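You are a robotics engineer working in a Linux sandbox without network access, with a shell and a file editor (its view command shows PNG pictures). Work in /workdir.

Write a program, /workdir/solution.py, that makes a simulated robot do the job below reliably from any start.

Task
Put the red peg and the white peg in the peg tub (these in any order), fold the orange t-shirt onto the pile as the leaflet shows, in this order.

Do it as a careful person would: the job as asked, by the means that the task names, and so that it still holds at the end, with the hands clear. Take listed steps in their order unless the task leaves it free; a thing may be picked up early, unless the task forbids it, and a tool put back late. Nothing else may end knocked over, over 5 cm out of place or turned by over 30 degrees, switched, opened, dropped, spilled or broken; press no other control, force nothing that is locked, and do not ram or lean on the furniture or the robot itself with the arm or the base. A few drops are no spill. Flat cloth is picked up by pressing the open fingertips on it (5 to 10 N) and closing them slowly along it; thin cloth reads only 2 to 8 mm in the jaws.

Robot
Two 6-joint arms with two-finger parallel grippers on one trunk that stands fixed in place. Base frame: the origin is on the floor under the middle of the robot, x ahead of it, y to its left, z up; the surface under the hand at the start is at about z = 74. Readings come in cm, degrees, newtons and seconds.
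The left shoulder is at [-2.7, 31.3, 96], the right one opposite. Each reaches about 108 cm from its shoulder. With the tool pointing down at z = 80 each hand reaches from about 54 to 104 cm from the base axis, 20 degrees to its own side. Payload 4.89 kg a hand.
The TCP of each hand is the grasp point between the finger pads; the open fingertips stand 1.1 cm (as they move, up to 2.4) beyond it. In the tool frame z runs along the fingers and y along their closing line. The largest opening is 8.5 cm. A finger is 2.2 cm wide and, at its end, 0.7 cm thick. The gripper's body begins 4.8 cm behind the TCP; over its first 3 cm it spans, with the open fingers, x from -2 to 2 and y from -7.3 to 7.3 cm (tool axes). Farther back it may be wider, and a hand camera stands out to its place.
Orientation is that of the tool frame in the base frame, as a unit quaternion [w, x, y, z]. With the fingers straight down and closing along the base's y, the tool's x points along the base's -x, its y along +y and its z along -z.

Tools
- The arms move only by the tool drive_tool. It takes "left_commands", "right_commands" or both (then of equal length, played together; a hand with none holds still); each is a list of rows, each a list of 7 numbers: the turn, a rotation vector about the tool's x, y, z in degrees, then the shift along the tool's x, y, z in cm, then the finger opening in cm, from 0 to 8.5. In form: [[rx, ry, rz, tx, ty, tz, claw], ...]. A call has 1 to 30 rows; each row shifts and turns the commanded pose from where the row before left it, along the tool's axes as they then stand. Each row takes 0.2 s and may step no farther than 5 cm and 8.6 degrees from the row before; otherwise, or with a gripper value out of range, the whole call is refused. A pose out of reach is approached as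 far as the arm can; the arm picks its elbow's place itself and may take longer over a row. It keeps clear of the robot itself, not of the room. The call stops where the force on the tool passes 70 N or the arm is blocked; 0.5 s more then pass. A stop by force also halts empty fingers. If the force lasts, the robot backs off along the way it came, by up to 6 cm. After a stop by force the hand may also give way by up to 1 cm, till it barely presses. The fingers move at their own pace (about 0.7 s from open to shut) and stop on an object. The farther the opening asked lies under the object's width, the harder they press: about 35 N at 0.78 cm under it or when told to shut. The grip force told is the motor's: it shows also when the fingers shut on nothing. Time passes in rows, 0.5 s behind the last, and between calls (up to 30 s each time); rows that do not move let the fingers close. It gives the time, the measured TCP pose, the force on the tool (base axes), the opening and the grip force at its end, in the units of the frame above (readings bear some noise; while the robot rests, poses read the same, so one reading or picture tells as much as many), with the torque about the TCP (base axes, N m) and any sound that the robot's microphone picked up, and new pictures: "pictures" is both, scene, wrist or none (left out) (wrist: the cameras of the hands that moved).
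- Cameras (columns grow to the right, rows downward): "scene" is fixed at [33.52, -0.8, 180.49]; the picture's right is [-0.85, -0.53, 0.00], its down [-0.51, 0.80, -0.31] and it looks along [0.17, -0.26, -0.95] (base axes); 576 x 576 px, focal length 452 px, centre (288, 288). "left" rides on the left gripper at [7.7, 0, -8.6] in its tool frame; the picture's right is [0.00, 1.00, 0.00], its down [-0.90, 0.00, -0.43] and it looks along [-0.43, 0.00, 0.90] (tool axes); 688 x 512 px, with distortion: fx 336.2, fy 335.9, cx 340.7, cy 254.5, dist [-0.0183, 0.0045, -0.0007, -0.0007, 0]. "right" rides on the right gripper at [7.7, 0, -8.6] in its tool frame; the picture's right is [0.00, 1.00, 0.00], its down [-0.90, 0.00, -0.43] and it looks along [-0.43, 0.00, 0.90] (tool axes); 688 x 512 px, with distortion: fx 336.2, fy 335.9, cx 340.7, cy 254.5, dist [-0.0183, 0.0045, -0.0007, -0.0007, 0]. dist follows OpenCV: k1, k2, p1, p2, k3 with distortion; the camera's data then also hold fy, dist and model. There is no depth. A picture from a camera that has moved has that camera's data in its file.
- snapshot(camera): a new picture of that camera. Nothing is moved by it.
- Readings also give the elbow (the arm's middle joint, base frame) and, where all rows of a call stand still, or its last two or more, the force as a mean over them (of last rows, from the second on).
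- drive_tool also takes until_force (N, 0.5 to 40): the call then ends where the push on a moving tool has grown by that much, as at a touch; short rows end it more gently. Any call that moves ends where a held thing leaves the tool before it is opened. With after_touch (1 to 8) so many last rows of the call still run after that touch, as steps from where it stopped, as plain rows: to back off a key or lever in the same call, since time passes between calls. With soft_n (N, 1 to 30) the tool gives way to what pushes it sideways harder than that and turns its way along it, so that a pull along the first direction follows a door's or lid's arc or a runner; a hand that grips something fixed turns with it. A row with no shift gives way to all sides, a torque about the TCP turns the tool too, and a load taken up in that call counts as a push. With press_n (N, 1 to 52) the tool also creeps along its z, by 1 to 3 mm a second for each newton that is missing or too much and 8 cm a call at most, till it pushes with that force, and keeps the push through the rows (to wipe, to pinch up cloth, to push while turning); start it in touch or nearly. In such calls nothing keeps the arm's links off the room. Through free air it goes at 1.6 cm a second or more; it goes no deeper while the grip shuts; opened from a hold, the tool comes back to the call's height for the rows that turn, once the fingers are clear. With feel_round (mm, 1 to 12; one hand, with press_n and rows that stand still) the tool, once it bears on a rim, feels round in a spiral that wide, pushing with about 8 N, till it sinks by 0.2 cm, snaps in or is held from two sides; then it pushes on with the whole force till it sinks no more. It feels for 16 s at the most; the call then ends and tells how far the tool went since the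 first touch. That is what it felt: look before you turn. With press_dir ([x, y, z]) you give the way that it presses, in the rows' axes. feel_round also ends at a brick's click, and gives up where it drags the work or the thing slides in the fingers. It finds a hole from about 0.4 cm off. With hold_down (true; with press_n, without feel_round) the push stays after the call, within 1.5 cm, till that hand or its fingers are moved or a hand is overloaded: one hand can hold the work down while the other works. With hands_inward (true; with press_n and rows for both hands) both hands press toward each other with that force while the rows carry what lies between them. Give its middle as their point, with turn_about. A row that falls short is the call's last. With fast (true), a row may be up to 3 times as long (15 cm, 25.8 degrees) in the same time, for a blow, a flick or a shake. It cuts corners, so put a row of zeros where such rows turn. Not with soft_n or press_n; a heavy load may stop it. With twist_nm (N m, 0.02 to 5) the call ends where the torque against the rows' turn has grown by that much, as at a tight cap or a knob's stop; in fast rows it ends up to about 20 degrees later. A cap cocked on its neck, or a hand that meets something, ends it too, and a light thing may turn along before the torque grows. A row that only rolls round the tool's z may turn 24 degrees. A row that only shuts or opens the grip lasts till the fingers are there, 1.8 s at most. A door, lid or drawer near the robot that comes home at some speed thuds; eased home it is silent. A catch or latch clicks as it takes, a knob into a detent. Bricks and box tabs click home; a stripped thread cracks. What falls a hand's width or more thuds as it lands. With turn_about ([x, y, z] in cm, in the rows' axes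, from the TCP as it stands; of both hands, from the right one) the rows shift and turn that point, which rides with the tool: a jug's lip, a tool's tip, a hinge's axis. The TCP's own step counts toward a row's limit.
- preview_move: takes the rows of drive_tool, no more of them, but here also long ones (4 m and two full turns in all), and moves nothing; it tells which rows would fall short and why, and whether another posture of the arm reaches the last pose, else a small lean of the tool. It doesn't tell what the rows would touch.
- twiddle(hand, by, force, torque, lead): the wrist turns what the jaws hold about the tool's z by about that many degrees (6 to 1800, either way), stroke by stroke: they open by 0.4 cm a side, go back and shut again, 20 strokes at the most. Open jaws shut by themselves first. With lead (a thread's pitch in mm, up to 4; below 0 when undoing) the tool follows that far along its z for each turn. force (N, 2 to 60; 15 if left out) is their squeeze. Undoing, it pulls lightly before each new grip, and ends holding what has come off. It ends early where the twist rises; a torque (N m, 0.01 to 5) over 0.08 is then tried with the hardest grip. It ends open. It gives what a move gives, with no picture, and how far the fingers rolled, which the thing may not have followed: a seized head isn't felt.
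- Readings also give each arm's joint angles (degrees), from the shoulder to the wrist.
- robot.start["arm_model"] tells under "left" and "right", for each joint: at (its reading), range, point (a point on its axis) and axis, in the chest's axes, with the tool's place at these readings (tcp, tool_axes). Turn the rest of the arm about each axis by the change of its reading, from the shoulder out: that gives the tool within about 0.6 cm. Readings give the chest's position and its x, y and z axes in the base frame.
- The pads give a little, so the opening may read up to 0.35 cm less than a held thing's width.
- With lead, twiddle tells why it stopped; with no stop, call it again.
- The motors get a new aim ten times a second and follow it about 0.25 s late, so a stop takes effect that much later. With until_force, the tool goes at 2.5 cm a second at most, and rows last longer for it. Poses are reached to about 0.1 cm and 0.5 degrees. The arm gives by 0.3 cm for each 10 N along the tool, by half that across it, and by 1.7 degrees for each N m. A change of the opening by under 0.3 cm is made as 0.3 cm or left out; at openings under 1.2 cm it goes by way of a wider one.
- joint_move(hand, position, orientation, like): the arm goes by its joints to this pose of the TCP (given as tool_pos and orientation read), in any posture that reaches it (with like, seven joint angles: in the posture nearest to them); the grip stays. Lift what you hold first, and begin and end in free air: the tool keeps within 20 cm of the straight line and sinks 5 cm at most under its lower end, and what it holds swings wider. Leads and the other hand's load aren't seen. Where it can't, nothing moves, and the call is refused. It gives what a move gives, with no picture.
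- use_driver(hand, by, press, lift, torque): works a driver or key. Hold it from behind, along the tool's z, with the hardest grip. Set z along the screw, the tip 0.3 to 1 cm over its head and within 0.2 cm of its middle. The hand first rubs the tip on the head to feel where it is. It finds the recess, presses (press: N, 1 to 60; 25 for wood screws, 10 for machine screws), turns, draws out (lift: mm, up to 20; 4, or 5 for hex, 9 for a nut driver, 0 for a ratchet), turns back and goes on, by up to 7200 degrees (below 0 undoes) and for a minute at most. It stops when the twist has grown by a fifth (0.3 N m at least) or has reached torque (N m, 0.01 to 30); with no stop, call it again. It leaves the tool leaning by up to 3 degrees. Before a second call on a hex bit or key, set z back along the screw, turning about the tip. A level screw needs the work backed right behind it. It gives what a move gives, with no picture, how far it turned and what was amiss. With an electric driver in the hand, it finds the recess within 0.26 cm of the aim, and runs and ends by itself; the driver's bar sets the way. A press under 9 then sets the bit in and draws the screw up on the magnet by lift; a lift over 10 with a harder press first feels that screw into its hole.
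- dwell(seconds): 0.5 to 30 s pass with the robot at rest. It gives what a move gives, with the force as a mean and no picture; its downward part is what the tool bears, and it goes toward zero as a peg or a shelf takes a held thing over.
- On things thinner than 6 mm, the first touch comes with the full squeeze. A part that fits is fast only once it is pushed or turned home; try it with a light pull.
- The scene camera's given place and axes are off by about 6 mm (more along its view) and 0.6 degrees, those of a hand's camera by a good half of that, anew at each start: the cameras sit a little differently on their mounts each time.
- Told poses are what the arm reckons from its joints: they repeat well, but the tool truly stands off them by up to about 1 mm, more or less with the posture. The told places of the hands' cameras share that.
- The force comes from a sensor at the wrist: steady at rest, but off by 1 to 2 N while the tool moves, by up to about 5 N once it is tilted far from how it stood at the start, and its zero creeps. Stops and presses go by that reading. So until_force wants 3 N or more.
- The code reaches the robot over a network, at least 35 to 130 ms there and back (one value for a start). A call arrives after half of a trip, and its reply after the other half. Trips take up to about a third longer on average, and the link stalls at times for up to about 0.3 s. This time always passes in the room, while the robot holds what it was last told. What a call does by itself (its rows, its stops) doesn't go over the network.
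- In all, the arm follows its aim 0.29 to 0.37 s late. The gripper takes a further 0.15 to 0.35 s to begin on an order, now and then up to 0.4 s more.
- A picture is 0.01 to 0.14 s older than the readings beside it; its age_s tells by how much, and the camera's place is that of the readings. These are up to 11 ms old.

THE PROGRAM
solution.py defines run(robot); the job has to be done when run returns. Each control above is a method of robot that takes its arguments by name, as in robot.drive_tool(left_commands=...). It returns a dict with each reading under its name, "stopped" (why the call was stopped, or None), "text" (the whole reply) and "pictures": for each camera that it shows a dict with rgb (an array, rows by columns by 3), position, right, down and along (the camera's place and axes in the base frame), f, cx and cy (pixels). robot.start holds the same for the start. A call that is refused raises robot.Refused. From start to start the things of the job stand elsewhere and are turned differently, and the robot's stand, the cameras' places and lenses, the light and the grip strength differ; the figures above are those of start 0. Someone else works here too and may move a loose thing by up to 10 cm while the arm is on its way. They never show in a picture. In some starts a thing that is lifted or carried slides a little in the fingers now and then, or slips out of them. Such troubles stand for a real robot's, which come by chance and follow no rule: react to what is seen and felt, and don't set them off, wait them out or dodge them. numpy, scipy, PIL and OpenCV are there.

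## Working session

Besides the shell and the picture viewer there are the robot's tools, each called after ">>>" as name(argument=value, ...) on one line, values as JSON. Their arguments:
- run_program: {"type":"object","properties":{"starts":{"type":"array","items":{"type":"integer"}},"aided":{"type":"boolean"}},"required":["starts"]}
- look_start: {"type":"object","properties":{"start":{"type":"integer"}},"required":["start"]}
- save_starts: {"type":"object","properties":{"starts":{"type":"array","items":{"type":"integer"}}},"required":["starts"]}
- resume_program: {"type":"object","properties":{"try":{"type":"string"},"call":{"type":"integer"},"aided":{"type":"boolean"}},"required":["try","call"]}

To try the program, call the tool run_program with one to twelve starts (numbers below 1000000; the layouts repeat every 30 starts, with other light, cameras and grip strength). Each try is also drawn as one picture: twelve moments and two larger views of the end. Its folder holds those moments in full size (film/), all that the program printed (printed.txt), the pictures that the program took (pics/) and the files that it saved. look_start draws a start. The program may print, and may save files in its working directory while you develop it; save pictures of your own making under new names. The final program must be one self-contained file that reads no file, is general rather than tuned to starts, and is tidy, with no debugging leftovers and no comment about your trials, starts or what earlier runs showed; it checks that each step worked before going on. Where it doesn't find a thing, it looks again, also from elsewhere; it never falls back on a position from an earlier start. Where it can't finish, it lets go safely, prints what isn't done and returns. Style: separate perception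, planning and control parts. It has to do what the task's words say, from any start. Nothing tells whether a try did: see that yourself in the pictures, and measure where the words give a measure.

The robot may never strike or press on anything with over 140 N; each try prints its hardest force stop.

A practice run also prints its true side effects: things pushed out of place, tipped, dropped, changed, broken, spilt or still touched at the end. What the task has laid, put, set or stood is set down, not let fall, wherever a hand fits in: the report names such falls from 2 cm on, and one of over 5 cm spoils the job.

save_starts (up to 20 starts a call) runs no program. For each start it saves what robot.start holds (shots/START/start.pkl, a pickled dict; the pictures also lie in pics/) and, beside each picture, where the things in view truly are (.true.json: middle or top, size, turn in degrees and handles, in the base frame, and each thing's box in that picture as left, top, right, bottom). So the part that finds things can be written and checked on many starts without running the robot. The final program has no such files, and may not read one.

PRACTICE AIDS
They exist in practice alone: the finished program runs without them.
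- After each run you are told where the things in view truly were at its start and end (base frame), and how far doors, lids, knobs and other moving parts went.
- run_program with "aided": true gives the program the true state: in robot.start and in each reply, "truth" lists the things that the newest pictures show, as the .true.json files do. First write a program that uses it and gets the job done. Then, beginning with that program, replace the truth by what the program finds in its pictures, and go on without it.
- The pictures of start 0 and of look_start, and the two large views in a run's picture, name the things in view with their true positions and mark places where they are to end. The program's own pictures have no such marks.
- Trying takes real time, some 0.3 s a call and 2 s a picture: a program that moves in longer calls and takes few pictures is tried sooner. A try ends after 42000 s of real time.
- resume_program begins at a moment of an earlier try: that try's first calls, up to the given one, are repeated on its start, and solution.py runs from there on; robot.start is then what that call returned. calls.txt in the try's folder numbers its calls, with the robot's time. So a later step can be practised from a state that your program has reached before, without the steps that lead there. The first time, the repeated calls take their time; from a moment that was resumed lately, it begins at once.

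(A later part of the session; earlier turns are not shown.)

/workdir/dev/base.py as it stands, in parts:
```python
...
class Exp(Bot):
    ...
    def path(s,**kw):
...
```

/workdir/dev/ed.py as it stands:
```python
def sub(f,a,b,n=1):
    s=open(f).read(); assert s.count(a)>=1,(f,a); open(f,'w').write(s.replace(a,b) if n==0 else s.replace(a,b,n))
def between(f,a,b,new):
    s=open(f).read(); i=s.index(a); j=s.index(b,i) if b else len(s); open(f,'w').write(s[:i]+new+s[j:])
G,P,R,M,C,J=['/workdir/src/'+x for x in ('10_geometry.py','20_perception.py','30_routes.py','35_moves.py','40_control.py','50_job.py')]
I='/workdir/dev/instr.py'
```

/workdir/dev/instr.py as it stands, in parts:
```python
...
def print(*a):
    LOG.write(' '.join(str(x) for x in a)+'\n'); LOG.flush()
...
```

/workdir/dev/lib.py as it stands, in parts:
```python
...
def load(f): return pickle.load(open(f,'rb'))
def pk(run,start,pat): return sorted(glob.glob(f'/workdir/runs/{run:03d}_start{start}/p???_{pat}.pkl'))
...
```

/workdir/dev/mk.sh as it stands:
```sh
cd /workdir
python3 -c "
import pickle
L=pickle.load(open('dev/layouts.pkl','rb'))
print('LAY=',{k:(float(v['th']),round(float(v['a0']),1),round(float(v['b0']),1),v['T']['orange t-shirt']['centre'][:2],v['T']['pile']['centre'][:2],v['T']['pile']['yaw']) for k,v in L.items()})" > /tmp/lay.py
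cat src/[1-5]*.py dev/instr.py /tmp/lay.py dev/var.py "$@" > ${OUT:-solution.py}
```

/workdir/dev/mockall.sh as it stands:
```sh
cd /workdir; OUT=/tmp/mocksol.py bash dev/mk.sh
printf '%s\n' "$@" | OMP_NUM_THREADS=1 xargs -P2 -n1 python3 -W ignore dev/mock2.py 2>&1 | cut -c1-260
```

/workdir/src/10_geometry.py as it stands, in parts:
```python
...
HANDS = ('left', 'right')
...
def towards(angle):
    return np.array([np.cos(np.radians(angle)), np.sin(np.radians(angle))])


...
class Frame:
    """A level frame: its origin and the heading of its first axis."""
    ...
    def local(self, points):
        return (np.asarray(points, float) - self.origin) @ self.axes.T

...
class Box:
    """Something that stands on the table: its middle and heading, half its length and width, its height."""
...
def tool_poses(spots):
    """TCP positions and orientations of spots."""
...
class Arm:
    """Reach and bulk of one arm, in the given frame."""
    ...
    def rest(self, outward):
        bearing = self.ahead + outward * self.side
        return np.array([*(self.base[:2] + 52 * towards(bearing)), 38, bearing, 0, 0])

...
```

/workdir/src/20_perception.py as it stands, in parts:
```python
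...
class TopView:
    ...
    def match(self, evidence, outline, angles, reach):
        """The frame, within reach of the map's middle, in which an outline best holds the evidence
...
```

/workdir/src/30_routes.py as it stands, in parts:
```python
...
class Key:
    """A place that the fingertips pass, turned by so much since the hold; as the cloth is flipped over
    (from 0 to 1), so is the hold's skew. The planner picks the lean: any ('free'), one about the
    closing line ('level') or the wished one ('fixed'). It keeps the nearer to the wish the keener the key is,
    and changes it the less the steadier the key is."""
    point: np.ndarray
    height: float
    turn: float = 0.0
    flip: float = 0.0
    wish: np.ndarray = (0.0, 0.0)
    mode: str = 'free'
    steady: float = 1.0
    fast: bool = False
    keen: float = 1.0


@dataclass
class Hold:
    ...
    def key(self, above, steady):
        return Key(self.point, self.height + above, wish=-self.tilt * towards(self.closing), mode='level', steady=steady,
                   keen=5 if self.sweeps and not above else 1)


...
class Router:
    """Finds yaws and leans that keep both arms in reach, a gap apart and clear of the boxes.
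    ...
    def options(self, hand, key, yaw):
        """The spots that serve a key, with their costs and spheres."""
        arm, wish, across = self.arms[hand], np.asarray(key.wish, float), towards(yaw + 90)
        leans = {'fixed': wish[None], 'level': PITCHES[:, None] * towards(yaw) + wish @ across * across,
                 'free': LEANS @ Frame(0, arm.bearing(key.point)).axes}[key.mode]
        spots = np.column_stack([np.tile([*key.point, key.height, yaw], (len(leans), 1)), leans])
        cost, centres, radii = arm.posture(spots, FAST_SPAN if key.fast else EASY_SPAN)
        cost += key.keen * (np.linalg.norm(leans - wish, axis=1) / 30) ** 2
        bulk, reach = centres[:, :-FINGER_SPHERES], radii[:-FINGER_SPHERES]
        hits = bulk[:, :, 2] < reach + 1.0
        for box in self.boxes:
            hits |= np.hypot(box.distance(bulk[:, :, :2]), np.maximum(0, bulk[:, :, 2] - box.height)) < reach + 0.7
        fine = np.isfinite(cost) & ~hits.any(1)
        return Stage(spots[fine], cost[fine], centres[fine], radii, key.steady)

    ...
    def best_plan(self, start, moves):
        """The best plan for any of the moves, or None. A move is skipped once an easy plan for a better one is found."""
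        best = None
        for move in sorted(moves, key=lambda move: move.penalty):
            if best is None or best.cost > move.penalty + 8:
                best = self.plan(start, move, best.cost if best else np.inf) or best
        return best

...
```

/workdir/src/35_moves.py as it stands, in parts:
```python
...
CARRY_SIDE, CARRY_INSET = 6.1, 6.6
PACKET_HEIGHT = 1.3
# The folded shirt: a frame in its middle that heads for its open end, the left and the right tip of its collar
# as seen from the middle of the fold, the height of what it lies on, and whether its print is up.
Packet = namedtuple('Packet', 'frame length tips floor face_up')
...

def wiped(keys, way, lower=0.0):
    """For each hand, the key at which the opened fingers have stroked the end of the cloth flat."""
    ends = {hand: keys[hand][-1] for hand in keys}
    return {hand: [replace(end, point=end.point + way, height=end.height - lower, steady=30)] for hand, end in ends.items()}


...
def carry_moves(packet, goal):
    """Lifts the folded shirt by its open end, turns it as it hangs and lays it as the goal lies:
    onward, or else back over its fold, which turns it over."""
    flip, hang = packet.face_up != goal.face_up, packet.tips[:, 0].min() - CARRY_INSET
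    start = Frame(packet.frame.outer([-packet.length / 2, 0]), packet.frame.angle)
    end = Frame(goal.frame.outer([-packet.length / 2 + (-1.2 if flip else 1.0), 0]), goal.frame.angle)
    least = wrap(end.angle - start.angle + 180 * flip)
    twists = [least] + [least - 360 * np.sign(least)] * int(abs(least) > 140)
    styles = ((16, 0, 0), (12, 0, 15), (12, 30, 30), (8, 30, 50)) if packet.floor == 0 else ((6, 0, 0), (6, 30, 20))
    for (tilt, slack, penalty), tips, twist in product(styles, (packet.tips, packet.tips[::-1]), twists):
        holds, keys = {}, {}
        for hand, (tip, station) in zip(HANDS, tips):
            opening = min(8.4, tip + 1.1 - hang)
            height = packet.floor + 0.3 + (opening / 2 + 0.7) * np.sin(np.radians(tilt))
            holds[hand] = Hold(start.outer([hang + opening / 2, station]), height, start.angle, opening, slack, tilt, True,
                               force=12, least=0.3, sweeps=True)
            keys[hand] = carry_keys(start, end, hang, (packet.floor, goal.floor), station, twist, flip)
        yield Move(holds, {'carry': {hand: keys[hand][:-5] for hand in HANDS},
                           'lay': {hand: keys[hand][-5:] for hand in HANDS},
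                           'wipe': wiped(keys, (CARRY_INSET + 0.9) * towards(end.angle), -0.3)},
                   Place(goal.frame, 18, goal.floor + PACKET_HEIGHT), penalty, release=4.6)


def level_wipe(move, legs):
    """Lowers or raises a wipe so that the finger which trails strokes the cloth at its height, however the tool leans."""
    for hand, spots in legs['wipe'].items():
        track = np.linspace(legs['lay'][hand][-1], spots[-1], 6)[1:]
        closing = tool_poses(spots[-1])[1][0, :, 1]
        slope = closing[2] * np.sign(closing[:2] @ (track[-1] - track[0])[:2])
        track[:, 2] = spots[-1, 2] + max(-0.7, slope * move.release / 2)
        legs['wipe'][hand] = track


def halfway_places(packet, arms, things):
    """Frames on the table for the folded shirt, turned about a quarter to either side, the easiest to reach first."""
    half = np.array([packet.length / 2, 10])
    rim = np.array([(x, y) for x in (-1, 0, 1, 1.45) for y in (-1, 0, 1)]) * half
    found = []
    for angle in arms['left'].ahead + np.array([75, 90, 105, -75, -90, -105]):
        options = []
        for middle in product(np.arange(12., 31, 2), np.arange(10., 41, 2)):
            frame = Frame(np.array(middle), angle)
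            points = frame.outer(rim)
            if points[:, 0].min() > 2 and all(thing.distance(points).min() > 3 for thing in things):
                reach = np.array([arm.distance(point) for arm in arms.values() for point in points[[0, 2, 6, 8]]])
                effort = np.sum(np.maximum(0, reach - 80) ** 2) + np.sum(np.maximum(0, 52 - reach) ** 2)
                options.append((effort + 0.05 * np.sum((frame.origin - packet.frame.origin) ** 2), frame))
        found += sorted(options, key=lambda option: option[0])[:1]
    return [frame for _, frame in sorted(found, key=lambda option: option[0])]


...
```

```bash
cd /workdir; cat /tmp/a2.py; dev/py /tmp/b9.py 2>&1 | tail -40
```

```text
from lib import *
ims=[]
for s in starts(18):
    fs=[f for f in pk(18,s,'s[56]_*') if load(f)['spots'][f.split('_')[-1][:-4]][2]>25]
    if not fs: continue
    f=fs[-1]; T=load(f)['truth']; sh=T.get('orange t-shirt'); P=T.get('pile') or T.get('pile0')
    c=sh['centre'][:2]
    im=top(f,centre=c,half=17,h=5.5 if sh['centre'][2]>3 else 1,px=13)
    ims.append(label(im,name(f)+f" top {sh['top_z']}"))
sheet(ims,4)
14 181 L/W 0.527 sh 0.459 drop 2.5 dev nan 36.5 [2.3 2.5 0.4 0.4]
14 184 L/W 1.342 sh 1.249 drop 2.9 dev 0.3 31.8 [2.9 2.6 0.8 1.9]
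14 186 L/W 1.369 sh 1.274 drop 2.9 dev 1.4 30.8 [2.9 1.1 1.2 2.6]
14 186 L/W 1.311 sh 1.210 drop 3.2 dev 0.6 31.4 [3.2 1.5 0.9 2.6]
14 186 L/W 1.318 sh 1.226 drop 2.9 dev 0.6 31.9 [2.9 1.3 0.7 2.2]
14 187 L/W 1.304 sh 1.243 drop 1.9 dev 0.6 31.0 [1.9 0.6 0.5 1.5]
14 209 L/W 1.280 sh 1.208 drop 2.3 dev 0.4 31.8 [2.3 1.  0.8 2.1]
15 212 L/W 1.358 sh 1.256 drop 3.2 dev 0.9 31.5 [3.2 1.8 0.4 2.2]
15 214 L/W 1.359 sh 1.258 drop 3.2 dev 0.2 31.8 [3.2 2.8 0.6 2.2]
15 220 L/W 1.319 sh 1.223 drop 3.0 dev 0.3 31.4 [3.  2.  1.2 2.2]
15 235 L/W 1.098 sh 1.052 drop 1.4 dev 4.9 29.6 [1.4 0.2 0.4 0.7]
15 236 L/W 1.356 sh 1.254 drop 3.2 dev 0.2 31.4 [3.2 1.6 1.2 1.9]
15 239 L/W 1.375 sh 1.267 drop 3.4 dev 0.4 31.6 [3.4 2.8 1.2 1.9]
16 245 L/W 1.316 sh 1.233 drop 2.6 dev 0.2 31.2 [2.3 1.  0.5 2.6]
16 246 L/W 1.320 sh 1.171 drop 4.8 dev 0.3 32.4 [4.1 4.8 0.9 2. ]
16 249 L/W 1.319 sh 1.239 drop 2.5 dev 0.9 31.6 [2.5 1.1 1.  2. ]
16 256 L/W 1.311 sh 1.232 drop 2.5 dev 0.2 31.9 [2.5 1.1 1.1 2.5]
16 258 L/W 1.377 sh 1.273 drop 3.2 dev 0.2 31.1 [3.2 0.9 1.  2.5]
16 263 L/W 0.545 sh 0.479 drop 2.3 dev nan 34.4 [2.3 1.8 0.1 0. ]
16 263 L/W 1.404 sh 1.300 drop 3.1 dev 2.3 30.1 [3.1 2.3 2.3 2.8]
17 273 L/W 1.367 sh 1.266 drop 3.2 dev 0.1 32.0 [3.2 1.8 1.5 2.7]
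17 277 L/W 1.344 sh 1.227 drop 3.7 dev 0.4 31.8 [3.7 2.4 1.6 2.4]
17 280 L/W 1.339 sh 1.225 drop 3.6 dev 0.3 31.4 [3.6 0.4 1.1 2.4]
18 282 L/W 1.350 sh 1.278 drop 2.3 dev 1.2 31.6 [2.3 0.4 0.7 2. ]
18 283 L/W 1.303 sh 1.224 drop 2.5 dev 1.1 31.5 [2.5 0.6 1.3 2.5]
18 283 L/W 1.296 sh 1.214 drop 2.6 dev 0.8 31.3 [2.2 1.  1.3 2.6]
18 283 L/W 1.290 sh 1.215 drop 2.3 dev 0.6 31.3 [2.3 0.8 1.1 2.2]
18 288 L/W 1.369 sh 1.260 drop 3.4 dev 0.4 31.4 [3.4 1.4 1.8 2.6]
18 295 L/W 1.333 sh 1.243 drop 2.8 dev 0.3 31.1 [2.8 1.  0.6 1.5]
18 297 L/W 1.291 sh 1.215 drop 2.5 dev 0.8 32.2 [2.5 1.3 0.6 2.2]
18 297 L/W 1.249 sh 1.181 drop 2.2 dev 1.3 32.2 [2.1 1.  0.6 2.2]
18 297 L/W 1.216 sh 1.145 drop 2.3 dev 0.8 32.2 [2.3 1.1 0.6 2. ]
18 297 L/W 1.210 sh 1.139 drop 2.3 dev 1.1 32.0 [2.3 1.  0.4 1.8]
18 297 L/W 1.187 sh 1.117 drop 2.2 dev 1.1 32.2 [2.2 0.8 0.6 1.8]
18 297 L/W 1.143 sh 1.043 drop 3.3 dev 1.8 32.4 [3.3 1.6 0.6 2.2]
18 299 L/W 1.328 sh 1.248 drop 2.5 dev 0.9 31.8 [2.5 1.4 0.8 1.7]
```

```bash
cd /workdir; bash dev/mockall.sh 0 1 12 21; tail -22 /tmp/mock/0/log.txt | cut -c1-230
```

```text
0 t 246 cpu 135 peg:0.5 peg:2.1 s1:2.6 s2:6.5 s2:3.6 s3:3.9 s3:3.6 s4:9.7 s5:NONE(76.9s) s5:24.1 s5:25.7 s5:32.4 s5:10.2 s5:19.4 s5:26.7 s5:32.7 s5:10.7 s5:27.2 s5:15.9 s5:10.2 s5:32.5 s5:32.5 
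     NECK [4.4, 28.5] -0.3 turn -0.3 
     NECK [4.4, 28.5] -0.6 turn -0.1 
     STRIP nan 
     STRIP nan
1 t 234 cpu 135 peg:0.1 peg:0.1 s1:18.7 s2:81.7 s2:NONE s3:8.3 s3:76.3/60 s3:1.9 s4:6.4 s5:47.9(12.0s) s5:103.3(30.9s) s5:67.8/30(10.8s) s5:133.5/30(16.6s) s5:122.9(19.1s) s5:51.5 s5:47.9(10.7s) 
     NECK [2.9, 25.7] -0.3 turn -0.3 
     NECK [2.8, 12.1] -0.7 turn -0.2 
     STRIP nan 
     STRIP nan
21 t 244 cpu 122 peg:13.4/6.2 peg:11.5 s1:1.0 s2:24.1 s2:7.0 s3:11.8 s3:7.2 s4:5.3 s5:65.0(53.3s) s5:29.5 s5:25.8 s5:21.5 s5:21.2 s5:50.7 s5:49.8(10.9s) s5:22.0 s5:45.7(10.6s) s5:21.2 s5:20.0 s5:20.0 
     NECK [4.4, 26.6] -0.4 turn -0.2 
     NECK [4.4, 26.8] -1.1 turn -0.3 
     STRIP nan 
     STRIP nan
12 t 246 cpu 171 peg:1.7 peg:0.7 s1:3.8 s2:24.1 s2:13.4 s3:5.2 s3:13.7 s4:4.8 s5:58.8(55.4s) s5:38.7 s5:24.9 s5:74.3/30(27.4s) s5:23.5 s5:21.5 s5:70.4(29.4s) s5:14.2 s5:48.9(11.8s) s5:21.5 s5:22.6 s5:22.6 
     NECK [4.4, 25.6] -0.4 turn -0.4 
     NECK [4.4, 25.8] -1.0 turn -0.2 
     STRIP nan 
     STRIP nan
   plan s5 2.5 cost 32.5 pen 0 {'l': [21.9, 46.7, 104.6], 'r': [33.7, 49.7, 104.6]} to [14.6, -9.4, 4.3] 2.5s
  t=216.8 real=134 n=29   l:[21.9, 46.7, 7.6, 14.6, 15.7, -12.4] w=7.738870881590277 F=[0.0, 0.0, 0.0] r:[33.7, 49.7, 7.6, 194.6, -7.6, -18.5] w=7.700000000000003 F=[0.0, 0.0, 0.0]
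  t=217.8 real=134 n=2   l:[21.9, 46.7, 1.6, 14.6, 15.7, -12.4] w=7.738870881590277 F=[0.0, 0.0, 0.0] r:[33.7, 49.7, 1.6, 194.6, -7.6, -18.5] w=7.700000000000003 F=[0.0, 0.0, 0.0]
  t=222.6 real=134 n=21 {'press_n': 12}  l:[22.8, 42.9, 0.3, 14.6, 15.7, -12.4] w=0.4 F=[0.0, 0.0, 0.0] r:[34.8, 46.0, 0.3, 194.6, -7.6, -18.5] w=0.4 F=[0.0, 0.0, 0.0]
   picture 33 s5 left
   LEFT BEHIND 0
   picture 34 s5 right
   LEFT BEHIND 0
  t=229.2 real=134 n=30   l:[5.8, 1.4, 23.2, -73.2, -4.4, -18.5] w=0.4 F=[0.0, 0.0, 0.0] r:[9.3, -10.2, 23.2, 106.8, -10.4, 3.6] w=0.4 F=[0.0, 0.0, 0.0]
  t=230.8 real=134 n=5   l:[3.7, -4.1, 23.2, -85.7, -5.1, -18.4] w=0.4 F=[0.0, 0.0, 0.0] r:[4.7, -16.3, 23.2, 94.3, -19.0, 1.1] w=0.4 F=[0.0, 0.0, 0.0]
  t=233.2 real=134 n=9   l:[19.7, -2.9, 5.9, -85.7, -2.0, -18.9] w=0.4 F=[0.0, 0.0, 0.0] r:[20.6, -15.1, 5.9, 94.3, -18.8, -3.3] w=0.4 F=[0.0, 0.0, 0.0]
  t=234.2 real=134 n=2   l:[19.7, -2.9, 5.9, -85.7, -2.0, -18.9] w=2.5 F=[0.0, 0.0, 0.0] r:[20.6, -15.1, 5.9, 94.3, -18.8, -3.3] w=2.5 F=[0.0, 0.0, 0.0]
  t=236.0 real=134 n=6   l:[27.2, -2.3, 6.1, -85.7, -0.6, -19.0] w=4.6 F=[0.0, 0.0, 0.0] r:[28.1, -14.5, 5.5, 94.3, -18.5, -4.5] w=4.6 F=[0.0, 0.0, 0.0]
  t=237.0 real=134 n=2   l:[27.2, -2.3, 6.1, -85.7, -0.6, -19.0] w=4.6 F=[0.0, 0.0, 0.0] r:[28.1, -14.5, 5.5, 94.3, -18.5, -4.5] w=4.6 F=[0.0, 0.0, 0.0]
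  t=238.0 real=134 n=2   l:[27.2, -2.3, 13.1, -85.7, -0.6, -19.0] w=4.6 F=[0.0, 0.0, 0.0] r:[28.1, -14.5, 12.5, 94.3, -18.5, -4.5] w=4.6 F=[0.0, 0.0, 0.0]
  t=244.6 real=135 n=30   l:[21.3, 116.7, 38.0, 39.5, -0.0, 0.0] w=4.6 F=[0.0, 0.0, 0.0] r:[19.7, -10.8, 38.3, -14.8, -9.7, 2.6] w=8.5 F=[0.0, 0.0, 0.0]
   picture 35 s5 right
MEAS s5 up True floor 4.2 at [14.6, -9.4] 4.2 off goal [0.0, 0.0] -0.1 len 22.8 tips [[22.4, 6.1], [22.6, -6.1]] misfit 0.3 [] 
     left [9.7, 9.8, 9.7, 9.7, 9.8] 
     right [-9.8, -9.8, -9.7, -9.6, -9.7]
  t=246.4 real=135 n=6   l:[21.3, 116.7, 38.0, 39.5, -0.0, 0.0] w=4.6 F=[0.0, 0.0, 0.0] r:[20.0, -34.2, 38.0, -40.5, -0.0, -0.0] w=8.5 F=[0.0, 0.0, 0.0]
END
```

```bash
cd /workdir; dev/py /tmp/b7.py | cut -c1-220
```

```text
16 243 flip 0>4 P 23.0>22.6 turn  -1.2 | r lean  -21, -20 skew  -4 in 2.7 out 1.9 F  0.5/ 1.0 flap  1.8 body 20.5 | l lean   11,  -2 skew   0 in 1.5 out 1.9 F  0.3/-0.2 flap  4.7 body 16.5
16 245 flip 0>0 P 22.3>20.8 turn  13.1 | r lean   -4, -16 skew -88 in 0.5 out 0.7 F -0.1/10.0 flap 11.2 body  8.9 | l lean    4, -16 skew -89 in 0.5 out 0.7 F  0.8/15.0 flap 23.1 body -3.0
16 248 flip 0>0 P 23.6>22.2 turn  -4.0 | r lean  -22,  -2 skew  -0 in 2.5 out 1.5 F  1.3/ 0.6 flap  5.0 body 16.3 | l lean   -0,  -0 skew  -0 in 1.9 out 1.9 F  1.2/ 0.3 flap  4.7 body 17.3
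16 248 keep 0>4 P 22.2>22.4 turn   0.9 | l lean  -11,  -3 skew  -0 in 2.3 out 1.9 F  0.8/ 1.0 flap  6.0 body 16.2 | r lean   -7,   8 skew   0 in 2.2 out 1.8 F  0.2/ 0.2 flap  5.2 body 16.7
16 249 flip 0>4 P 22.7>21.7 turn   3.4 | r lean  -25, -15 skew  -3 in 2.5 out 1.5 F -0.7/-0.4 flap  4.4 body 15.9 | l lean    6,   9 skew  -1 in 1.9 out 2.1 F -0.7/-1.0 flap  6.4 body 15.2
16 254 flip 0>0 P 23.1>21.1 turn   4.0 | r lean  -21,  -5 skew  -1 in 2.5 out 1.5 F  0.4/ 0.1 flap  4.0 body 15.9 | l lean    0,   0 skew   0 in 1.9 out 1.9 F  0.2/-0.8 flap  5.7 body 15.2
16 256 flip 0>4 P 22.4>21.1 turn  -1.1 | r lean   20, -10 skew   2 in 1.6 out 2.4 F -0.3/-0.7 flap  5.7 body 15.3 | l lean  -17,   9 skew   1 in 2.4 out 1.6 F -0.5/-0.7 flap  4.9 body 15.4
16 258 flip 0>4 P 22.3>20.5 turn  -4.3 | r lean  -22,  -6 skew  -1 in 2.5 out 1.5 F -1.0/-1.5 flap  4.7 body 15.5 | l lean    8,  20 skew  -1 in 1.8 out 2.2 F  2.0/ 2.0 flap  3.6 body 16.4
16 260 flip 0>0 P 23.7>22.2 turn  -7.9 | r lean    0,  -0 skew  -0 in 2.0 out 2.0 F  0.4/ 0.0 flap  6.9 body 15.0 | l lean  -22,   4 skew   1 in 2.5 out 1.5 F  0.5/ 0.0 flap  4.7 body 16.7
16 262 flip 0>0 P 22.4>20.6 turn   3.1 | r lean  -12, -14 skew  -2 in 2.3 out 1.7 F -0.8/-0.3 flap  9.2 body 11.2 | l lean    6,  10 skew  -0 in 1.9 out 2.1 F -0.1/ 0.2 flap  9.4 body 10.5
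16 267 flip 0>0 P 22.8>21.9 turn   5.6 | r lean  -17,   9 skew   1 in 2.3 out 1.5 F  0.3/ 0.1 flap  3.3 body 16.8 | l lean    7,   8 skew  -0 in 1.8 out 2.2 F -0.8/-1.0 flap  6.2 body 15.5
17 270 flip 0>0 P 23.8>23.4 turn  10.2 | r lean  -12, -15 skew  -2 in 2.5 out 1.5 F  0.2/ 0.0 flap  5.0 body 18.0 | l lean    5,  10 skew  -0 in 1.7 out 2.1 F -0.1/ 0.2 flap  6.2 body 16.0
17 270 keep 0>4 P 23.4>28.1 turn  51.6 | l lean   -2, -19 skew  -0 in 2.2 out 2.0 F -0.1/-0.4 flap -2.1 body 18.9 | r lean  -19,  -3 skew  -1 in 2.7 out 1.3 F  0.6/-0.2 flap  5.5 body  9.5
17 272 flip 0>4 P 22.1>20.5 turn  -0.5 | r lean  -11,  -0 skew  -0 in 2.3 out 1.5 F  0.5/ 0.3 flap  5.3 body 14.3 | l lean   21,  19 skew   6 in 1.1 out 2.9 F  1.1/ 0.8 flap  6.0 body 14.3
17 273 flip 0>4 P 21.2>22.0 turn   0.7 | r lean  -16, -10 skew  -1 in 2.5 out 1.3 F  0.7/-0.4 flap  6.3 body 15.4 | l lean   18,   7 skew  -1 in 1.1 out 2.5 F  0.4/ 0.4 flap  6.7 body 15.2
17 274 flip 0>0 P 22.6>21.5 turn  -0.3 | r lean   -5, -10 skew  -1 in 2.2 out 1.8 F  0.6/ 0.9 flap  5.6 body 15.7 | l lean   -3,  11 skew   0 in 2.0 out 1.8 F -0.2/-0.1 flap  5.5 body 15.8
17 274 keep 0>4 P 21.5>22.1 turn   0.7 | l lean   -5, -10 skew  -0 in 2.2 out 1.8 F  0.3/ 0.1 flap  4.6 body 16.9 | r lean  -11,  -0 skew  -0 in 2.3 out 1.5 F -0.3/-0.7 flap  5.1 body 16.8
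17 276 flip 0>0 P 24.0>22.3 turn   1.0 | r lean   -4, -10 skew  -0 in 2.3 out 1.9 F  1.0/ 0.5 flap  3.1 body 17.9 | l lean   -3,  11 skew   0 in 2.2 out 2.0 F  0.6/ 0.6 flap  4.5 body 17.6
17 276 keep 0>4 P 22.3>21.7 turn   1.2 | l lean   -5, -10 skew  -1 in 2.2 out 1.8 F  0.6/ 1.0 flap  4.3 body 17.2 | r lean  -11,  -1 skew  -0 in 2.5 out 1.7 F -0.2/-0.2 flap  4.5 body 17.0
17 277 flip 0>4 P 21.6>21.5 turn   2.6 | r lean  -26, -13 skew  -3 in 3.0 out 1.0 F  2.0/ 2.2 flap  5.4 body 16.0 | l lean    6,   9 skew  -0 in 1.8 out 2.2 F  1.0/ 0.8 flap  5.4 body 15.5
17 278 flip 0>0 P 22.4>19.8 turn  -1.8 | r lean    6,  -9 skew   0 in 1.7 out 2.3 F  1.3/ 0.9 flap  4.3 body 15.2 | l lean   -5,  10 skew   0 in 2.2 out 1.8 F  0.3/-0.1 flap  3.7 body 15.6
17 278 keep 0>4 P 19.8>20.3 turn  -5.0 | l lean   -3, -10 skew  -0 in 2.1 out 1.9 F  0.5/ 0.4 flap  5.7 body 13.8 | r lean  -11,  -2 skew  -0 in 2.5 out 1.7 F  0.6/-0.1 flap  4.9 body 15.0
17 279 flip 0>4 P 22.8>20.9 turn  -1.2 | r lean  -25, -15 skew  -4 in 2.9 out 0.9 F  0.1/ 0.1 flap  4.4 body 15.5 | l lean    5,  10 skew  -0 in 1.8 out 2.2 F  0.7/ 0.1 flap  5.1 body 15.7
17 280 flip 0>0 P 22.9>20.6 turn   4.7 | r lean  -28,   9 skew   3 in 3.1 out 0.9 F  0.2/-0.3 flap  4.9 body 14.2 | l lean    6,   9 skew  -0 in 1.9 out 2.3 F  1.1/-0.1 flap  7.1 body 13.2
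17 280 keep 0>4 P 20.6>19.9 turn   1.1 | l lean    9,  -7 skew   1 in 1.5 out 2.3 F  0.7/ 1.5 flap  5.4 body 13.8 | r lean   -7,   9 skew   1 in 2.3 out 1.7 F  0.7/ 0.4 flap  6.3 body 13.5
17 281 flip 0>4 P 22.9>21.6 turn   4.3 | r lean  -26, -14 skew  -4 in 3.0 out 1.0 F  0.5/ 1.0 flap  4.8 body 16.1 | l lean    6,   9 skew  -0 in 1.7 out 2.1 F  0.3/ 0.1 flap  6.0 body 15.3
18 282 flip 0>0 P 23.9>20.6 turn   1.3 | r lean  -22,  -2 skew  -0 in 2.9 out 1.1 F -0.1/ 0.0 flap  3.4 body 16.8 | l lean   -0,  -0 skew   0 in 2.1 out 2.1 F  0.6/ 0.5 flap  3.9 body 16.5
18 282 keep 0>4 P 20.6>20.3 turn  -2.7 | l lean  -10,  -4 skew  -1 in 2.3 out 1.5 F  0.5/ 0.3 flap  6.7 body 13.3 | r lean  -18,   5 skew   1 in 2.6 out 1.2 F -0.1/-0.6 flap  6.1 body 14.0
18 283 flip 0>0 P 21.6>21.3 turn  -1.8 | r lean   -0,  -0 skew  -0 in 2.0 out 2.0 F  0.7/-0.5 flap  6.2 body 14.9 | l lean  -22,   3 skew   1 in 2.7 out 1.1 F  1.8/ 1.3 flap  5.0 body 15.3
18 283 keep 0>4 P 20.0>19.5 turn -10.5 | l lean   22, -25 skew   5 in 1.1 out 2.7 F  2.4/ 2.8 flap  9.9 body  8.9 | r lean  -11,   1 skew  -0 in 2.3 out 1.5 F  0.3/ 0.2 flap  8.1 body 11.1
18 285 flip 0>0 P 22.3>21.8 turn   1.0 | r lean  -17,   8 skew   1 in 2.7 out 1.3 F  0.5/ 0.2 flap  5.2 body 15.1 | l lean    6,   9 skew  -1 in 1.8 out 2.2 F  0.0/-0.1 flap  6.8 body 14.8
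18 285 keep 0>4 P 21.8>21.2 turn  -3.4 | l lean   -2, -11 skew   0 in 2.1 out 1.9 F -0.2/-0.8 flap  7.1 body 13.6 | r lean  -11,  -1 skew  -0 in 2.5 out 1.7 F  0.6/-0.3 flap  6.6 body 14.4
18 286 flip 0>0 P 23.2>22.3 turn  -8.3 | r lean    7,  -8 skew   1 in 1.8 out 2.4 F  0.2/ 0.0 flap  7.8 body 14.0 | l lean   -5,  10 skew   0 in 2.2 out 1.8 F  0.5/ 0.0 flap  5.8 body 15.8
18 286 keep 0>4 P 22.3>21.6 turn  -4.2 | l lean   -4, -10 skew  -0 in 2.2 out 1.8 F  0.0/ 0.2 flap  6.8 body 14.2 | r lean   -8,   7 skew   0 in 2.3 out 1.7 F -0.2/-0.5 flap  6.2 body 15.1
18 288 flip 0>4 P 22.5>23.4 turn  -5.9 | r lean  -21,  -5 skew  -1 in 2.9 out 1.3 F -0.5/-0.3 flap  5.5 body 14.7 | l lean    8,  20 skew  -1 in 1.7 out 2.3 F  0.7/ 0.0 flap  7.1 body 15.9
18 288 keep 4>4 P 23.4>21.0 turn   0.1 | l lean    0,  -0 skew  -0 in 2.0 out 2.0 F -0.2/-0.3 flap  8.4 body 12.4 | r lean   -7,   8 skew   1 in 2.3 out 1.7 F -0.1/-0.1 flap  8.1 body 12.5
18 289 flip 0>4 P 23.6>20.9 turn -23.4 | r lean   29, -15 skew   4 in 0.9 out 3.1 F  0.5/ 0.3 flap 10.1 body  8.6 | l lean  -17,   8 skew   1 in 2.6 out 1.2 F  0.5/ 0.2 flap  5.5 body 13.4
18 289 keep 4>4 P 20.9>21.5 turn  -4.9 | l lean  -11,  -2 skew  -0 in 2.4 out 1.6 F  0.7/ 0.4 flap  7.5 body 13.5 | r lean   -9,   7 skew   1 in 2.4 out 1.6 F -0.5/-0.6 flap  6.6 body 14.6
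18 290 keep 0>0 P 23.6>22.9 turn  -2.6 | l lean    0,   0 skew   0 in 1.9 out 1.9 F  0.5/ 0.0 flap  5.9 body 16.8 | r lean  -14,  12 skew   2 in 2.6 out 1.4 F -1.1/-1.3 flap  4.3 body 17.3
18 290 flip 0>4 P 22.9>20.8 turn  -2.0 | l lean   10, -60 skew   5 in 1.8 out 2.4 F  0.2/ 0.2 flap  6.2 body 14.3 | r lean  -20,  -9 skew  -2 in 2.8 out 1.2 F  0.0/-0.1 flap  4.9 body 14.7
18 291 flip 0>0 P 23.3>21.1 turn   9.2 | r lean  -22,  20 skew   4 in 2.8 out 1.2 F  0.1/-1.0 flap  5.1 body 15.2 | l lean    7,   9 skew   0 in 1.7 out 2.3 F -0.3/ 0.5 flap  7.3 body 13.2
18 291 keep 0>4 P 21.2>20.6 turn  -7.5 | l lean    9,  -7 skew   1 in 1.6 out 2.2 F  0.1/-0.2 flap  9.7 body 10.5 | r lean   -7,   8 skew   1 in 2.2 out 1.6 F  0.0/-0.4 flap  7.7 body 12.2
18 291 keep 4>4 P 20.6>18.8 turn  -1.3 | l lean    7, -17 skew   1 in 1.7 out 2.3 F  0.5/ 0.4 flap  5.1 body 13.1 | r lean  -11,  -2 skew  -0 in 2.4 out 1.6 F  0.3/ 0.4 flap  5.3 body 13.4
18 293 flip 0>4 P 22.9>22.1 turn   1.7 | r lean  -21,  -6 skew  -1 in 2.7 out 1.1 F -0.1/-0.2 flap  3.3 body 16.7 | l lean    2,  19 skew  -1 in 1.8 out 2.0 F  0.3/-0.2 flap  5.9 body 16.1
18 295 flip 0>4 P 23.3>23.3 turn  -1.0 | r lean  -16, -10 skew  -1 in 2.6 out 1.4 F  0.8/ 0.6 flap  5.0 body 16.2 | l lean   17,   8 skew   9 in 1.3 out 2.7 F -0.5/-0.4 flap  6.7 body 16.4
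18 295 keep 4>4 P 23.3>22.0 turn  -0.8 | l lean   11,   0 skew -10 in 1.6 out 2.4 F  0.5/-0.4 flap  7.0 body 14.8 | r lean   -5,  10 skew   0 in 2.2 out 1.8 F  0.4/ 0.5 flap  6.8 body 15.0
18 299 flip 0>4 P 23.5>22.0 turn   2.9 | r lean  -27, -12 skew  -3 in 3.0 out 1.0 F  0.6/-0.3 flap  4.0 body 16.3 | l lean    7,   8 skew  -1 in 1.7 out 2.3 F -0.3/-0.3 flap  6.3 body 15.5
```

```bash
cd /workdir; cat > /tmp/e20.py <<'EOF'
from ed import *
sub(R,'''It keeps the nearer to the wish the keener the key is,
    and changes it the less the steadier the key is."""''','''It keeps the nearer to the wish the keener the key is,
    changes it the less the steadier the key is, and keeps the closing line the nearer to level the more even it is."""''')
sub(R,"    keen: float = 1.0\n","    keen: float = 1.0\n    even: float = 0.0\n")
sub(R,"        cost += key.keen * (np.linalg.norm(leans - wish, axis=1) / 30) ** 2\n","        cost += key.keen * (np.linalg.norm(leans - wish, axis=1) / 30) ** 2 + key.even * (leans @ across / 30) ** 2\n")
sub(M,"def wiped(keys, way, lower=0.0):","def wiped(keys, way, lower=0.0, even=0.0):")
sub(M,"    return {hand: [replace(end, point=end.point + way, height=end.height - lower, steady=30)] for hand, end in ends.items()}",
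"    return {hand: [replace(end, point=end.point + way, height=end.height - lower, steady=30, even=even)]\n            for hand, end in ends.items()}")
sub(M,"towards(end.angle), -0.3)}","towards(end.angle), -0.3, EVEN)}")
sub(M,"PACKET_HEIGHT = 1.3\n","PACKET_HEIGHT = 1.3\nEVEN = 0\n")
EOF
dev/py /tmp/e20.py
cat > /tmp/c1.py <<'EOF'
import sys,re,time,os
os.environ['OMP_NUM_THREADS']='1'
sys.path.insert(0,'/workdir/dev')
import lib
from lib import *
LEAFLET = Box(Frame(np.array([70., 25.]), 0), np.array([15., 32.]), 27)
for s in map(int,sys.argv[1:]):
    run=18
    L=open(f'/workdir/runs/{run:03d}_start{s}/log.txt').read().splitlines()
    idx=[i for i,l in enumerate(L) if re.match(r'MEAS s[56]',l)]
    f=pk(run,s,'s5_*')[0]; p=load(f); F=Frame(*p['frame']); arms={h:Arm(h,F) for h in HANDS}
    m=[re.match(r'PILE (\[.*?\]) ([-\d.]+) (\[.*?\])',l) for l in L if l.startswith('PILE')][-1]
    pile=Box(Frame(np.array(eval(m[1])),float(m[2])),np.array(eval(m[3]))/2,4.2)
    tub=[load(g)['truth'].get('peg tub') for g in pk(run,s,'peg_*')]; tub=[t for t in tub if t][-1]
    tub=Box(Frame(tub['centre'][:2],tub['yaw']),np.array([7,5.5]),5)
    for i,j in zip(idx,idx[1:]):
        seg=L[i:j]
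        plans=[l for l in seg if re.match(r'   plan s[56].*cost',l)]
        if not plans or any('fingers' in l for l in seg): continue
        to=eval(re.search(r' to (\[.*?\])',plans[-1])[1]); G=Frame(np.array(to[:2]),to[2])
        pat=r'up (\w+) floor ([\d.]+) at (\[.*?\]) ([-\d.]+) .*len ([\d.]+) tips (\[\[.*?\]\])'
        a,b=re.search(pat,L[i]),re.search(pat,L[j])
        ln=min(float(a[5]),23.3)
        P=Packet(Frame(np.array(eval(a[3])),float(a[4])),ln,np.array(eval(a[6])),float(a[2]),a[1]=='True')
        goal=P._replace(frame=G,floor=float(b[2]),face_up=b[1]=='True')
        out=[]
        for ev in (0,25):
            lib.EVEN=ev; t=time.time()
            R_=Router(arms,[pile,tub,LEAFLET],2.5,40)
            pl=R_.best_plan({h:arms[h].rest(40) for h in HANDS},[m for m in carry_moves(P,goal) if m.penalty==0])
            if not pl: out.append('NONE'); continue
            o=f'c {pl.cost:5.1f}'
            for h in HANDS:
                sp=pl.legs['wipe'][h][-1]; y=tool_poses(sp)[1][0][:,1]; y=y*np.sign(y[:2]@towards(G.angle)); l=Frame(0,G.angle).local(sp[4:])
                o+=f' {h[0]} {l[0]:4.0f},{l[1]:4.0f} d {2.3*y[2]:4.1f}'
            out.append(o)
        print(s,'flip' if P.face_up!=goal.face_up else 'keep',f'{P.floor:.0f}>{goal.floor:.0f}',' | '.join(out),flush=True)
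EOF
(timeout 400 dev/py /tmp/c1.py 282 285 288 290 293 299 > /tmp/o1 2>&1 & timeout 400 dev/py /tmp/c1.py 283 286 289 291 295 > /tmp/o2 2>&1; wait); cat /tmp/o1 /tmp/o2; cat dev/py
```

```text
282 flip 0>0 c  19.4 l    0,   0 d -0.0 r  -22,  -2 d -0.9 | c  25.0 l    6,   9 d  0.3 r   -5, -10 d -0.2
282 keep 0>4 c  19.2 l  -10,  -4 d -0.4 r   -7,   8 d -0.3 | c  20.0 l   -2, -11 d -0.1 r    0,   0 d -0.0
285 flip 0>0 c  25.3 l    6,   9 d  0.2 r  -17,   8 d -0.7 | c  31.0 l    6,   9 d  0.2 r  -11,  -1 d -0.4
285 keep 0>4 c  21.8 l    0,   0 d  0.0 r   -7,   9 d -0.3 | c  22.4 l   -2, -11 d -0.1 r    0,   0 d -0.0
288 flip 0>4 c  67.7 l    9,  20 d  0.3 r  -21,  -5 d -0.8 | c  77.0 l    6,  39 d  0.2 r  -11,  -2 d -0.4
288 keep 4>4 c   4.4 l    0,   0 d  0.0 r   -7,   8 d -0.3 | c   5.9 l    0,   0 d  0.0 r   -7,   8 d -0.3
290 keep 0>0 c  11.7 l    0,   0 d  0.0 r  -14,  13 d -0.6 | c  14.1 l    0,   0 d  0.0 r   -4,  10 d -0.1
290 flip 0>4 c  90.3 l    9, -61 d  0.3 r  -20,  -9 d -0.8 | c  95.0 l    9, -61 d  0.3 r   -1, -11 d -0.1
293 flip 0>4 c  51.2 l    6,   9 d  0.3 r  -14, -13 d -0.5 | c  57.0 l    8,  28 d  0.3 r  -11,  -3 d -0.4
299 flip 0>4 c  38.7 l   14,  17 d  0.5 r  -15, -11 d -0.6 | c  46.2 l    6,  38 d  0.2 r   -5, -10 d -0.2
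283 flip 0>0 c  13.5 l  -22,   3 d -0.9 r    0,   0 d  0.0 | c  18.3 l   -4,  10 d -0.2 r    5, -10 d  0.2
283 keep 0>4 c  38.5 l   22, -25 d  0.8 r    0,   0 d -0.0 | c  41.6 l    8, -37 d  0.3 r    0,   0 d -0.0
286 flip 0>0 c   9.9 l   -5,  10 d -0.2 r    7,  -8 d  0.3 | c  11.9 l   -5,  10 d -0.2 r    7,  -8 d  0.3
286 keep 0>4 c  13.8 l   -4, -10 d -0.1 r   -8,   7 d -0.3 | c  15.8 l   -4, -10 d -0.1 r    0,   0 d -0.0
289 flip 0>4 c  42.4 l  -17,   8 d -0.7 r   30, -15 d  1.1 | c  61.9 l  -17,   8 d -0.7 r   19,   1 d  0.7
289 keep 4>4 c   4.3 l    0,   0 d  0.0 r    1,  11 d  0.1 | c   4.4 l    0,   0 d  0.0 r    1,  11 d  0.1
291 flip 0>0 c  23.3 l    7,   9 d  0.3 r  -21,  20 d -0.8 | c  26.2 l    3,  19 d  0.1 r    0,   0 d  0.0
291 keep 0>4 c  19.7 l    9,  -7 d  0.3 r   -7,   9 d -0.3 | c  21.7 l    7, -18 d  0.3 r    0,   0 d -0.0
291 keep 4>4 c  23.8 l    7, -18 d  0.3 r    0,   0 d -0.0 | c  25.1 l    7, -18 d  0.3 r    0,   0 d -0.0
295 flip 0>4 NONE | NONE
295 keep 4>4 NONE | NONE
#!/bin/sh
PYTHONPATH=/workdir/dev:$PYTHONPATH OMP_NUM_THREADS=1 exec python3 -W ignore "$@"
```

```bash
cd /workdir; cat > /tmp/e21.py <<'EOF'
from ed import *
sub(M,"PACKET_HEIGHT = 1.3\nEVEN = 0\n","PACKET_HEIGHT = 1.3\n")
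sub(M,"towards(end.angle), -0.3, EVEN)}","towards(end.angle), -0.3, even=20)}")
between(M,"def level_wipe(","def halfway_places(",'''def level_wipe(move, legs):
    """Lowers or raises a wipe so that the finger which trails strokes the cloth at the wipe's height, however the tool
    leans, as long as the finger which leads stays off the cloth."""
    for hand, spots in legs['wipe'].items():
        track = np.linspace(legs['lay'][hand][-1], spots[-1], 6)[1:]
        closing = tool_poses(spots[-1])[1][0, :, 1]
        lead = move.release / 2 * closing[2] * np.sign(closing[:2] @ (track[-1] - track[0])[:2])
        track[:, 2] = spots[-1, 2] + max(lead, -1.0 - lead)
        legs['wipe'][hand] = track


''')
EOF
dev/py /tmp/e21.py; dev/py /tmp/a2.py
```

```text
(no output)
```

View /tmp/s.png

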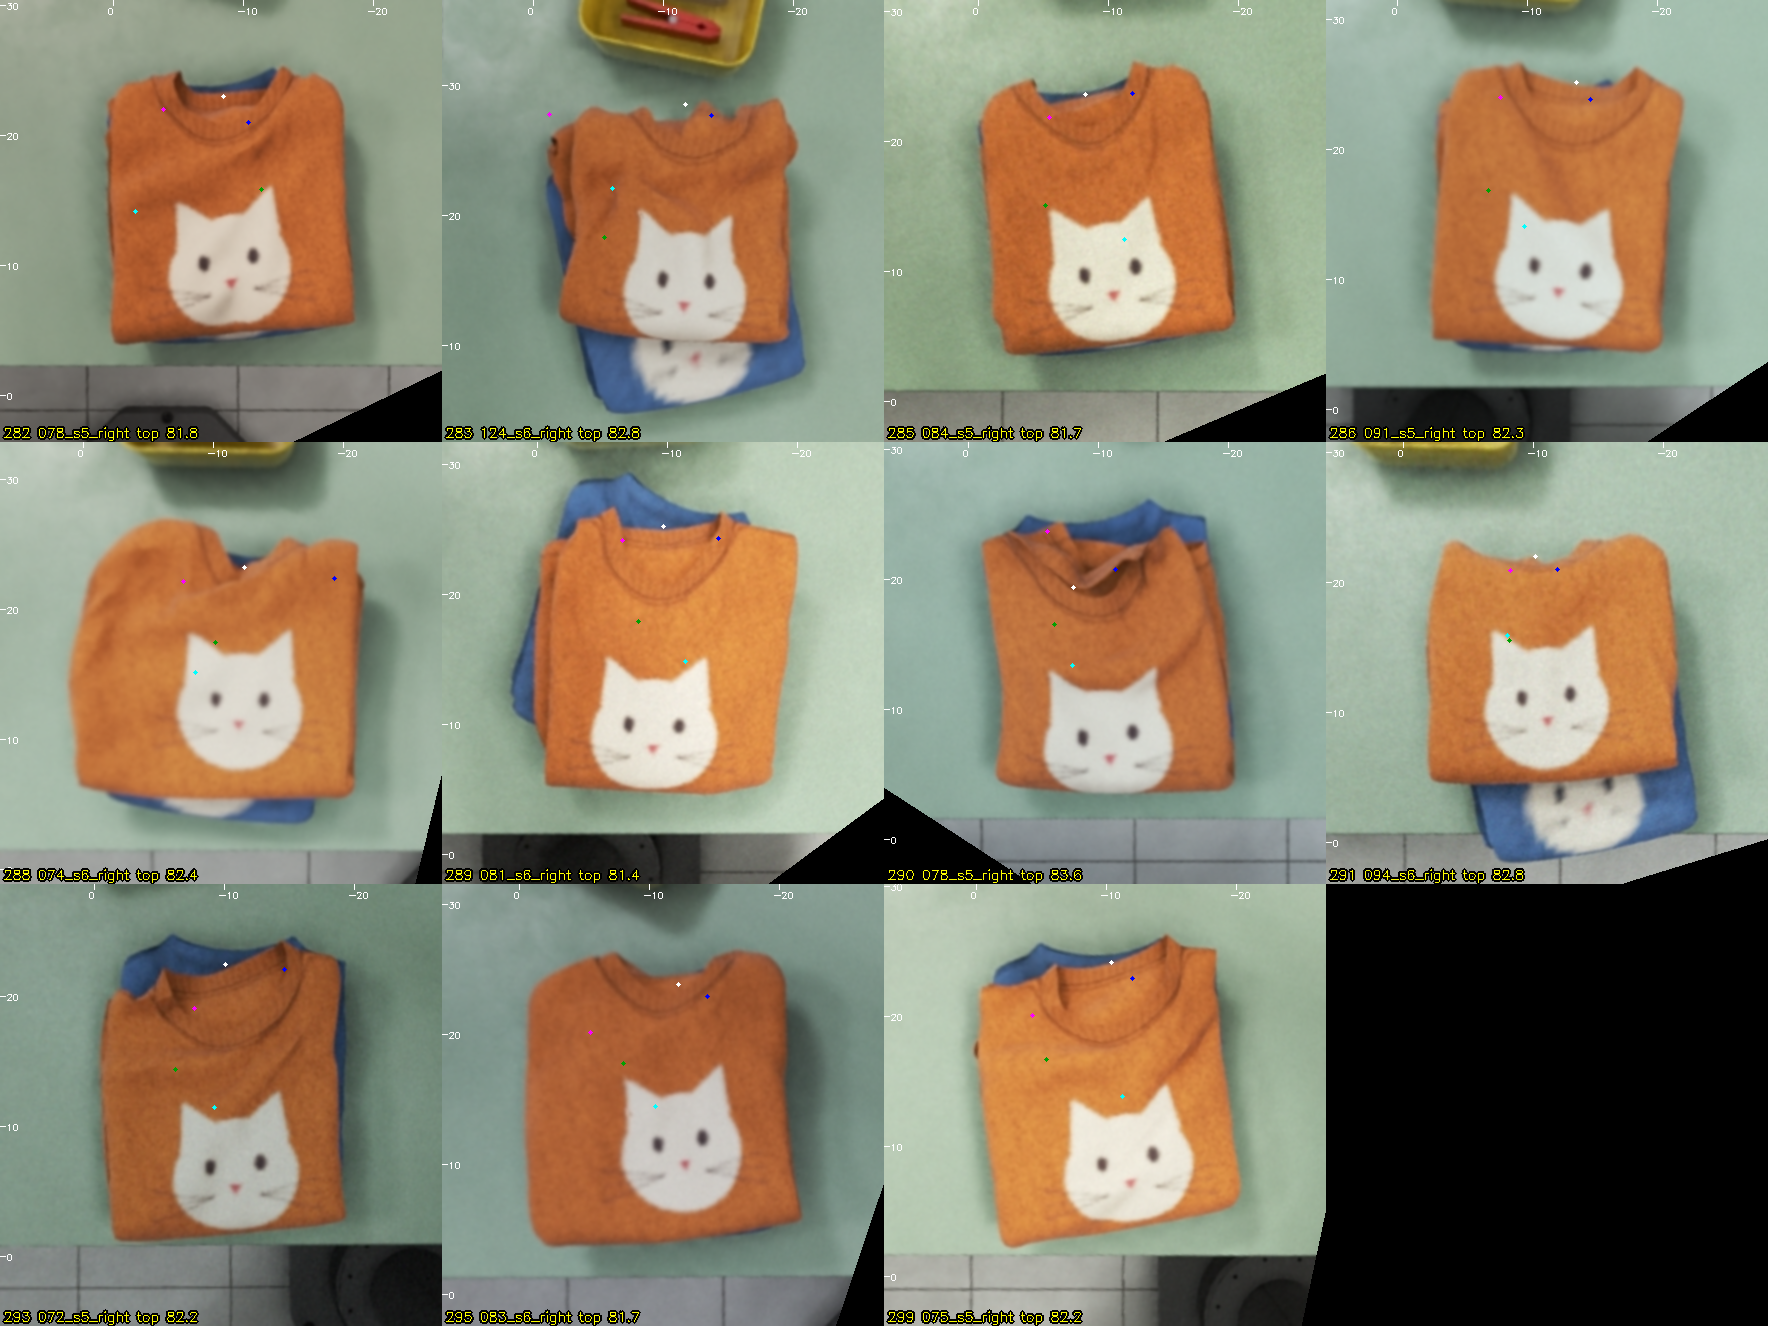

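```bash
cd /workdir; bash dev/mockall.sh 7 18 | grep -v NECK; tail -13 /tmp/mock/7/log.txt | cut -c1-230; bash dev/mk.sh; python3 -m py_compile solution.py && cp -r src old/src_019
```

```text
18 t 239 cpu 121 peg:0.1 peg:0.1 s1:52.5/4 s2:129.4/5 s2:NONE s3:14.9 s3:97.2/69 s3:1.9 s4:7.2 s5:65.0(18.0s) s5:NONE(11.9s) s5:164.6/30(18.6s) s5:184.4/30(15.3s) s5:232.7/50 s5:NONE s5:65.0(17.3s) 
     STRIP nan 
     STRIP nan
  layout 7 turning the shirt over t 212.0 gap [-0.7  4.   1. ] [(np.float64(78.4), 93), (np.float64(70.1), 35)]
7 t 224 cpu 152 peg:0.1 peg:0.2 s1:13.4 s2:76.5/5 s2:NONE s3:5.9 s3:76.3/9 s4:6.2 s5:47.2(17.6s) s5:66.7(18.0s) s5:76.9(13.5s) s5:92.4(17.1s) s5:142.2(19.8s) s5:89.6(16.3s) s5:47.2(17.9s) 
     STRIP nan 
     STRIP nan
  t=206.4 real=151 n=10   l:[19.8, -15.8, 5.9, 90.9, 2.6, 38.0] w=0.4 F=[0.0, 0.0, 0.0] r:[19.6, -3.6, 5.9, 90.9, -3.4, -10.5] w=0.4 F=[0.0, 0.0, 0.0]
  t=207.4 real=151 n=2   l:[19.8, -15.8, 5.9, 90.9, 2.6, 38.0] w=2.5 F=[0.0, 0.0, 0.0] r:[19.6, -3.6, 5.9, 90.9, -3.4, -10.5] w=2.5 F=[0.0, 0.0, 0.0]
  t=210.0 real=151 n=10   l:[27.3, -15.7, 6.3, 90.9, 2.4, 38.0] w=4.6 F=[0.0, 0.0, 0.0] r:[27.1, -3.5, 6.0, 90.9, -4.4, -10.1] w=4.6 F=[0.0, 0.0, 0.0]
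  t=211.0 real=151 n=2   l:[27.3, -15.7, 6.3, 90.9, 2.4, 38.0] w=4.6 F=[0.0, 0.0, 0.0] r:[27.1, -3.5, 6.0, 90.9, -4.4, -10.1] w=4.6 F=[0.0, 0.0, 0.0]
  t=212.0 real=151 n=2   l:[27.3, -15.7, 13.3, 90.9, 2.4, 38.0] w=4.6 F=[0.0, 0.0, 0.0] r:[27.1, -3.5, 13.0, 90.9, -4.4, -10.1] w=4.6 F=[0.0, 0.0, 0.0]
  t=218.6 real=151 n=30   l:[-39.5, 30.3, 33.7, 86.0, 0.0, -0.0] w=4.6 F=[0.0, 0.0, 0.0] r:[21.5, -6.8, 33.9, 76.9, -0.0, 0.0] w=8.5 F=[0.0, 0.0, 0.0]
  t=220.2 real=151 n=5   l:[-56.5, 41.6, 38.0, 85.0, 0.0, -0.0] w=4.6 F=[0.0, 0.0, 0.0] r:[15.8, -4.7, 38.3, 74.9, -2.6, -9.7] w=8.5 F=[0.0, 0.0, 0.0]
   picture 32 s5 right
MEAS s5 up True floor 4.2 at [14.5, -9.8] 1.0 off goal [0.0, -0.0] 0.1 len 22.7 tips [[22.5, 6.1], [22.5, -6.1]] misfit 0.2 [] 
     left [9.8, 9.7, 9.8, 9.8, 9.7] 
     right [-9.6, -9.7, -9.8, -9.8, -9.7]
  t=223.8 real=151 n=15   l:[-56.5, 41.6, 38.0, 85.0, -0.0, -0.0] w=4.6 F=[0.0, 0.0, 0.0] r:[50.1, -65.1, 38.0, 5.0, 0.0, 0.0] w=8.5 F=[0.0, 0.0, 0.0]
END
```

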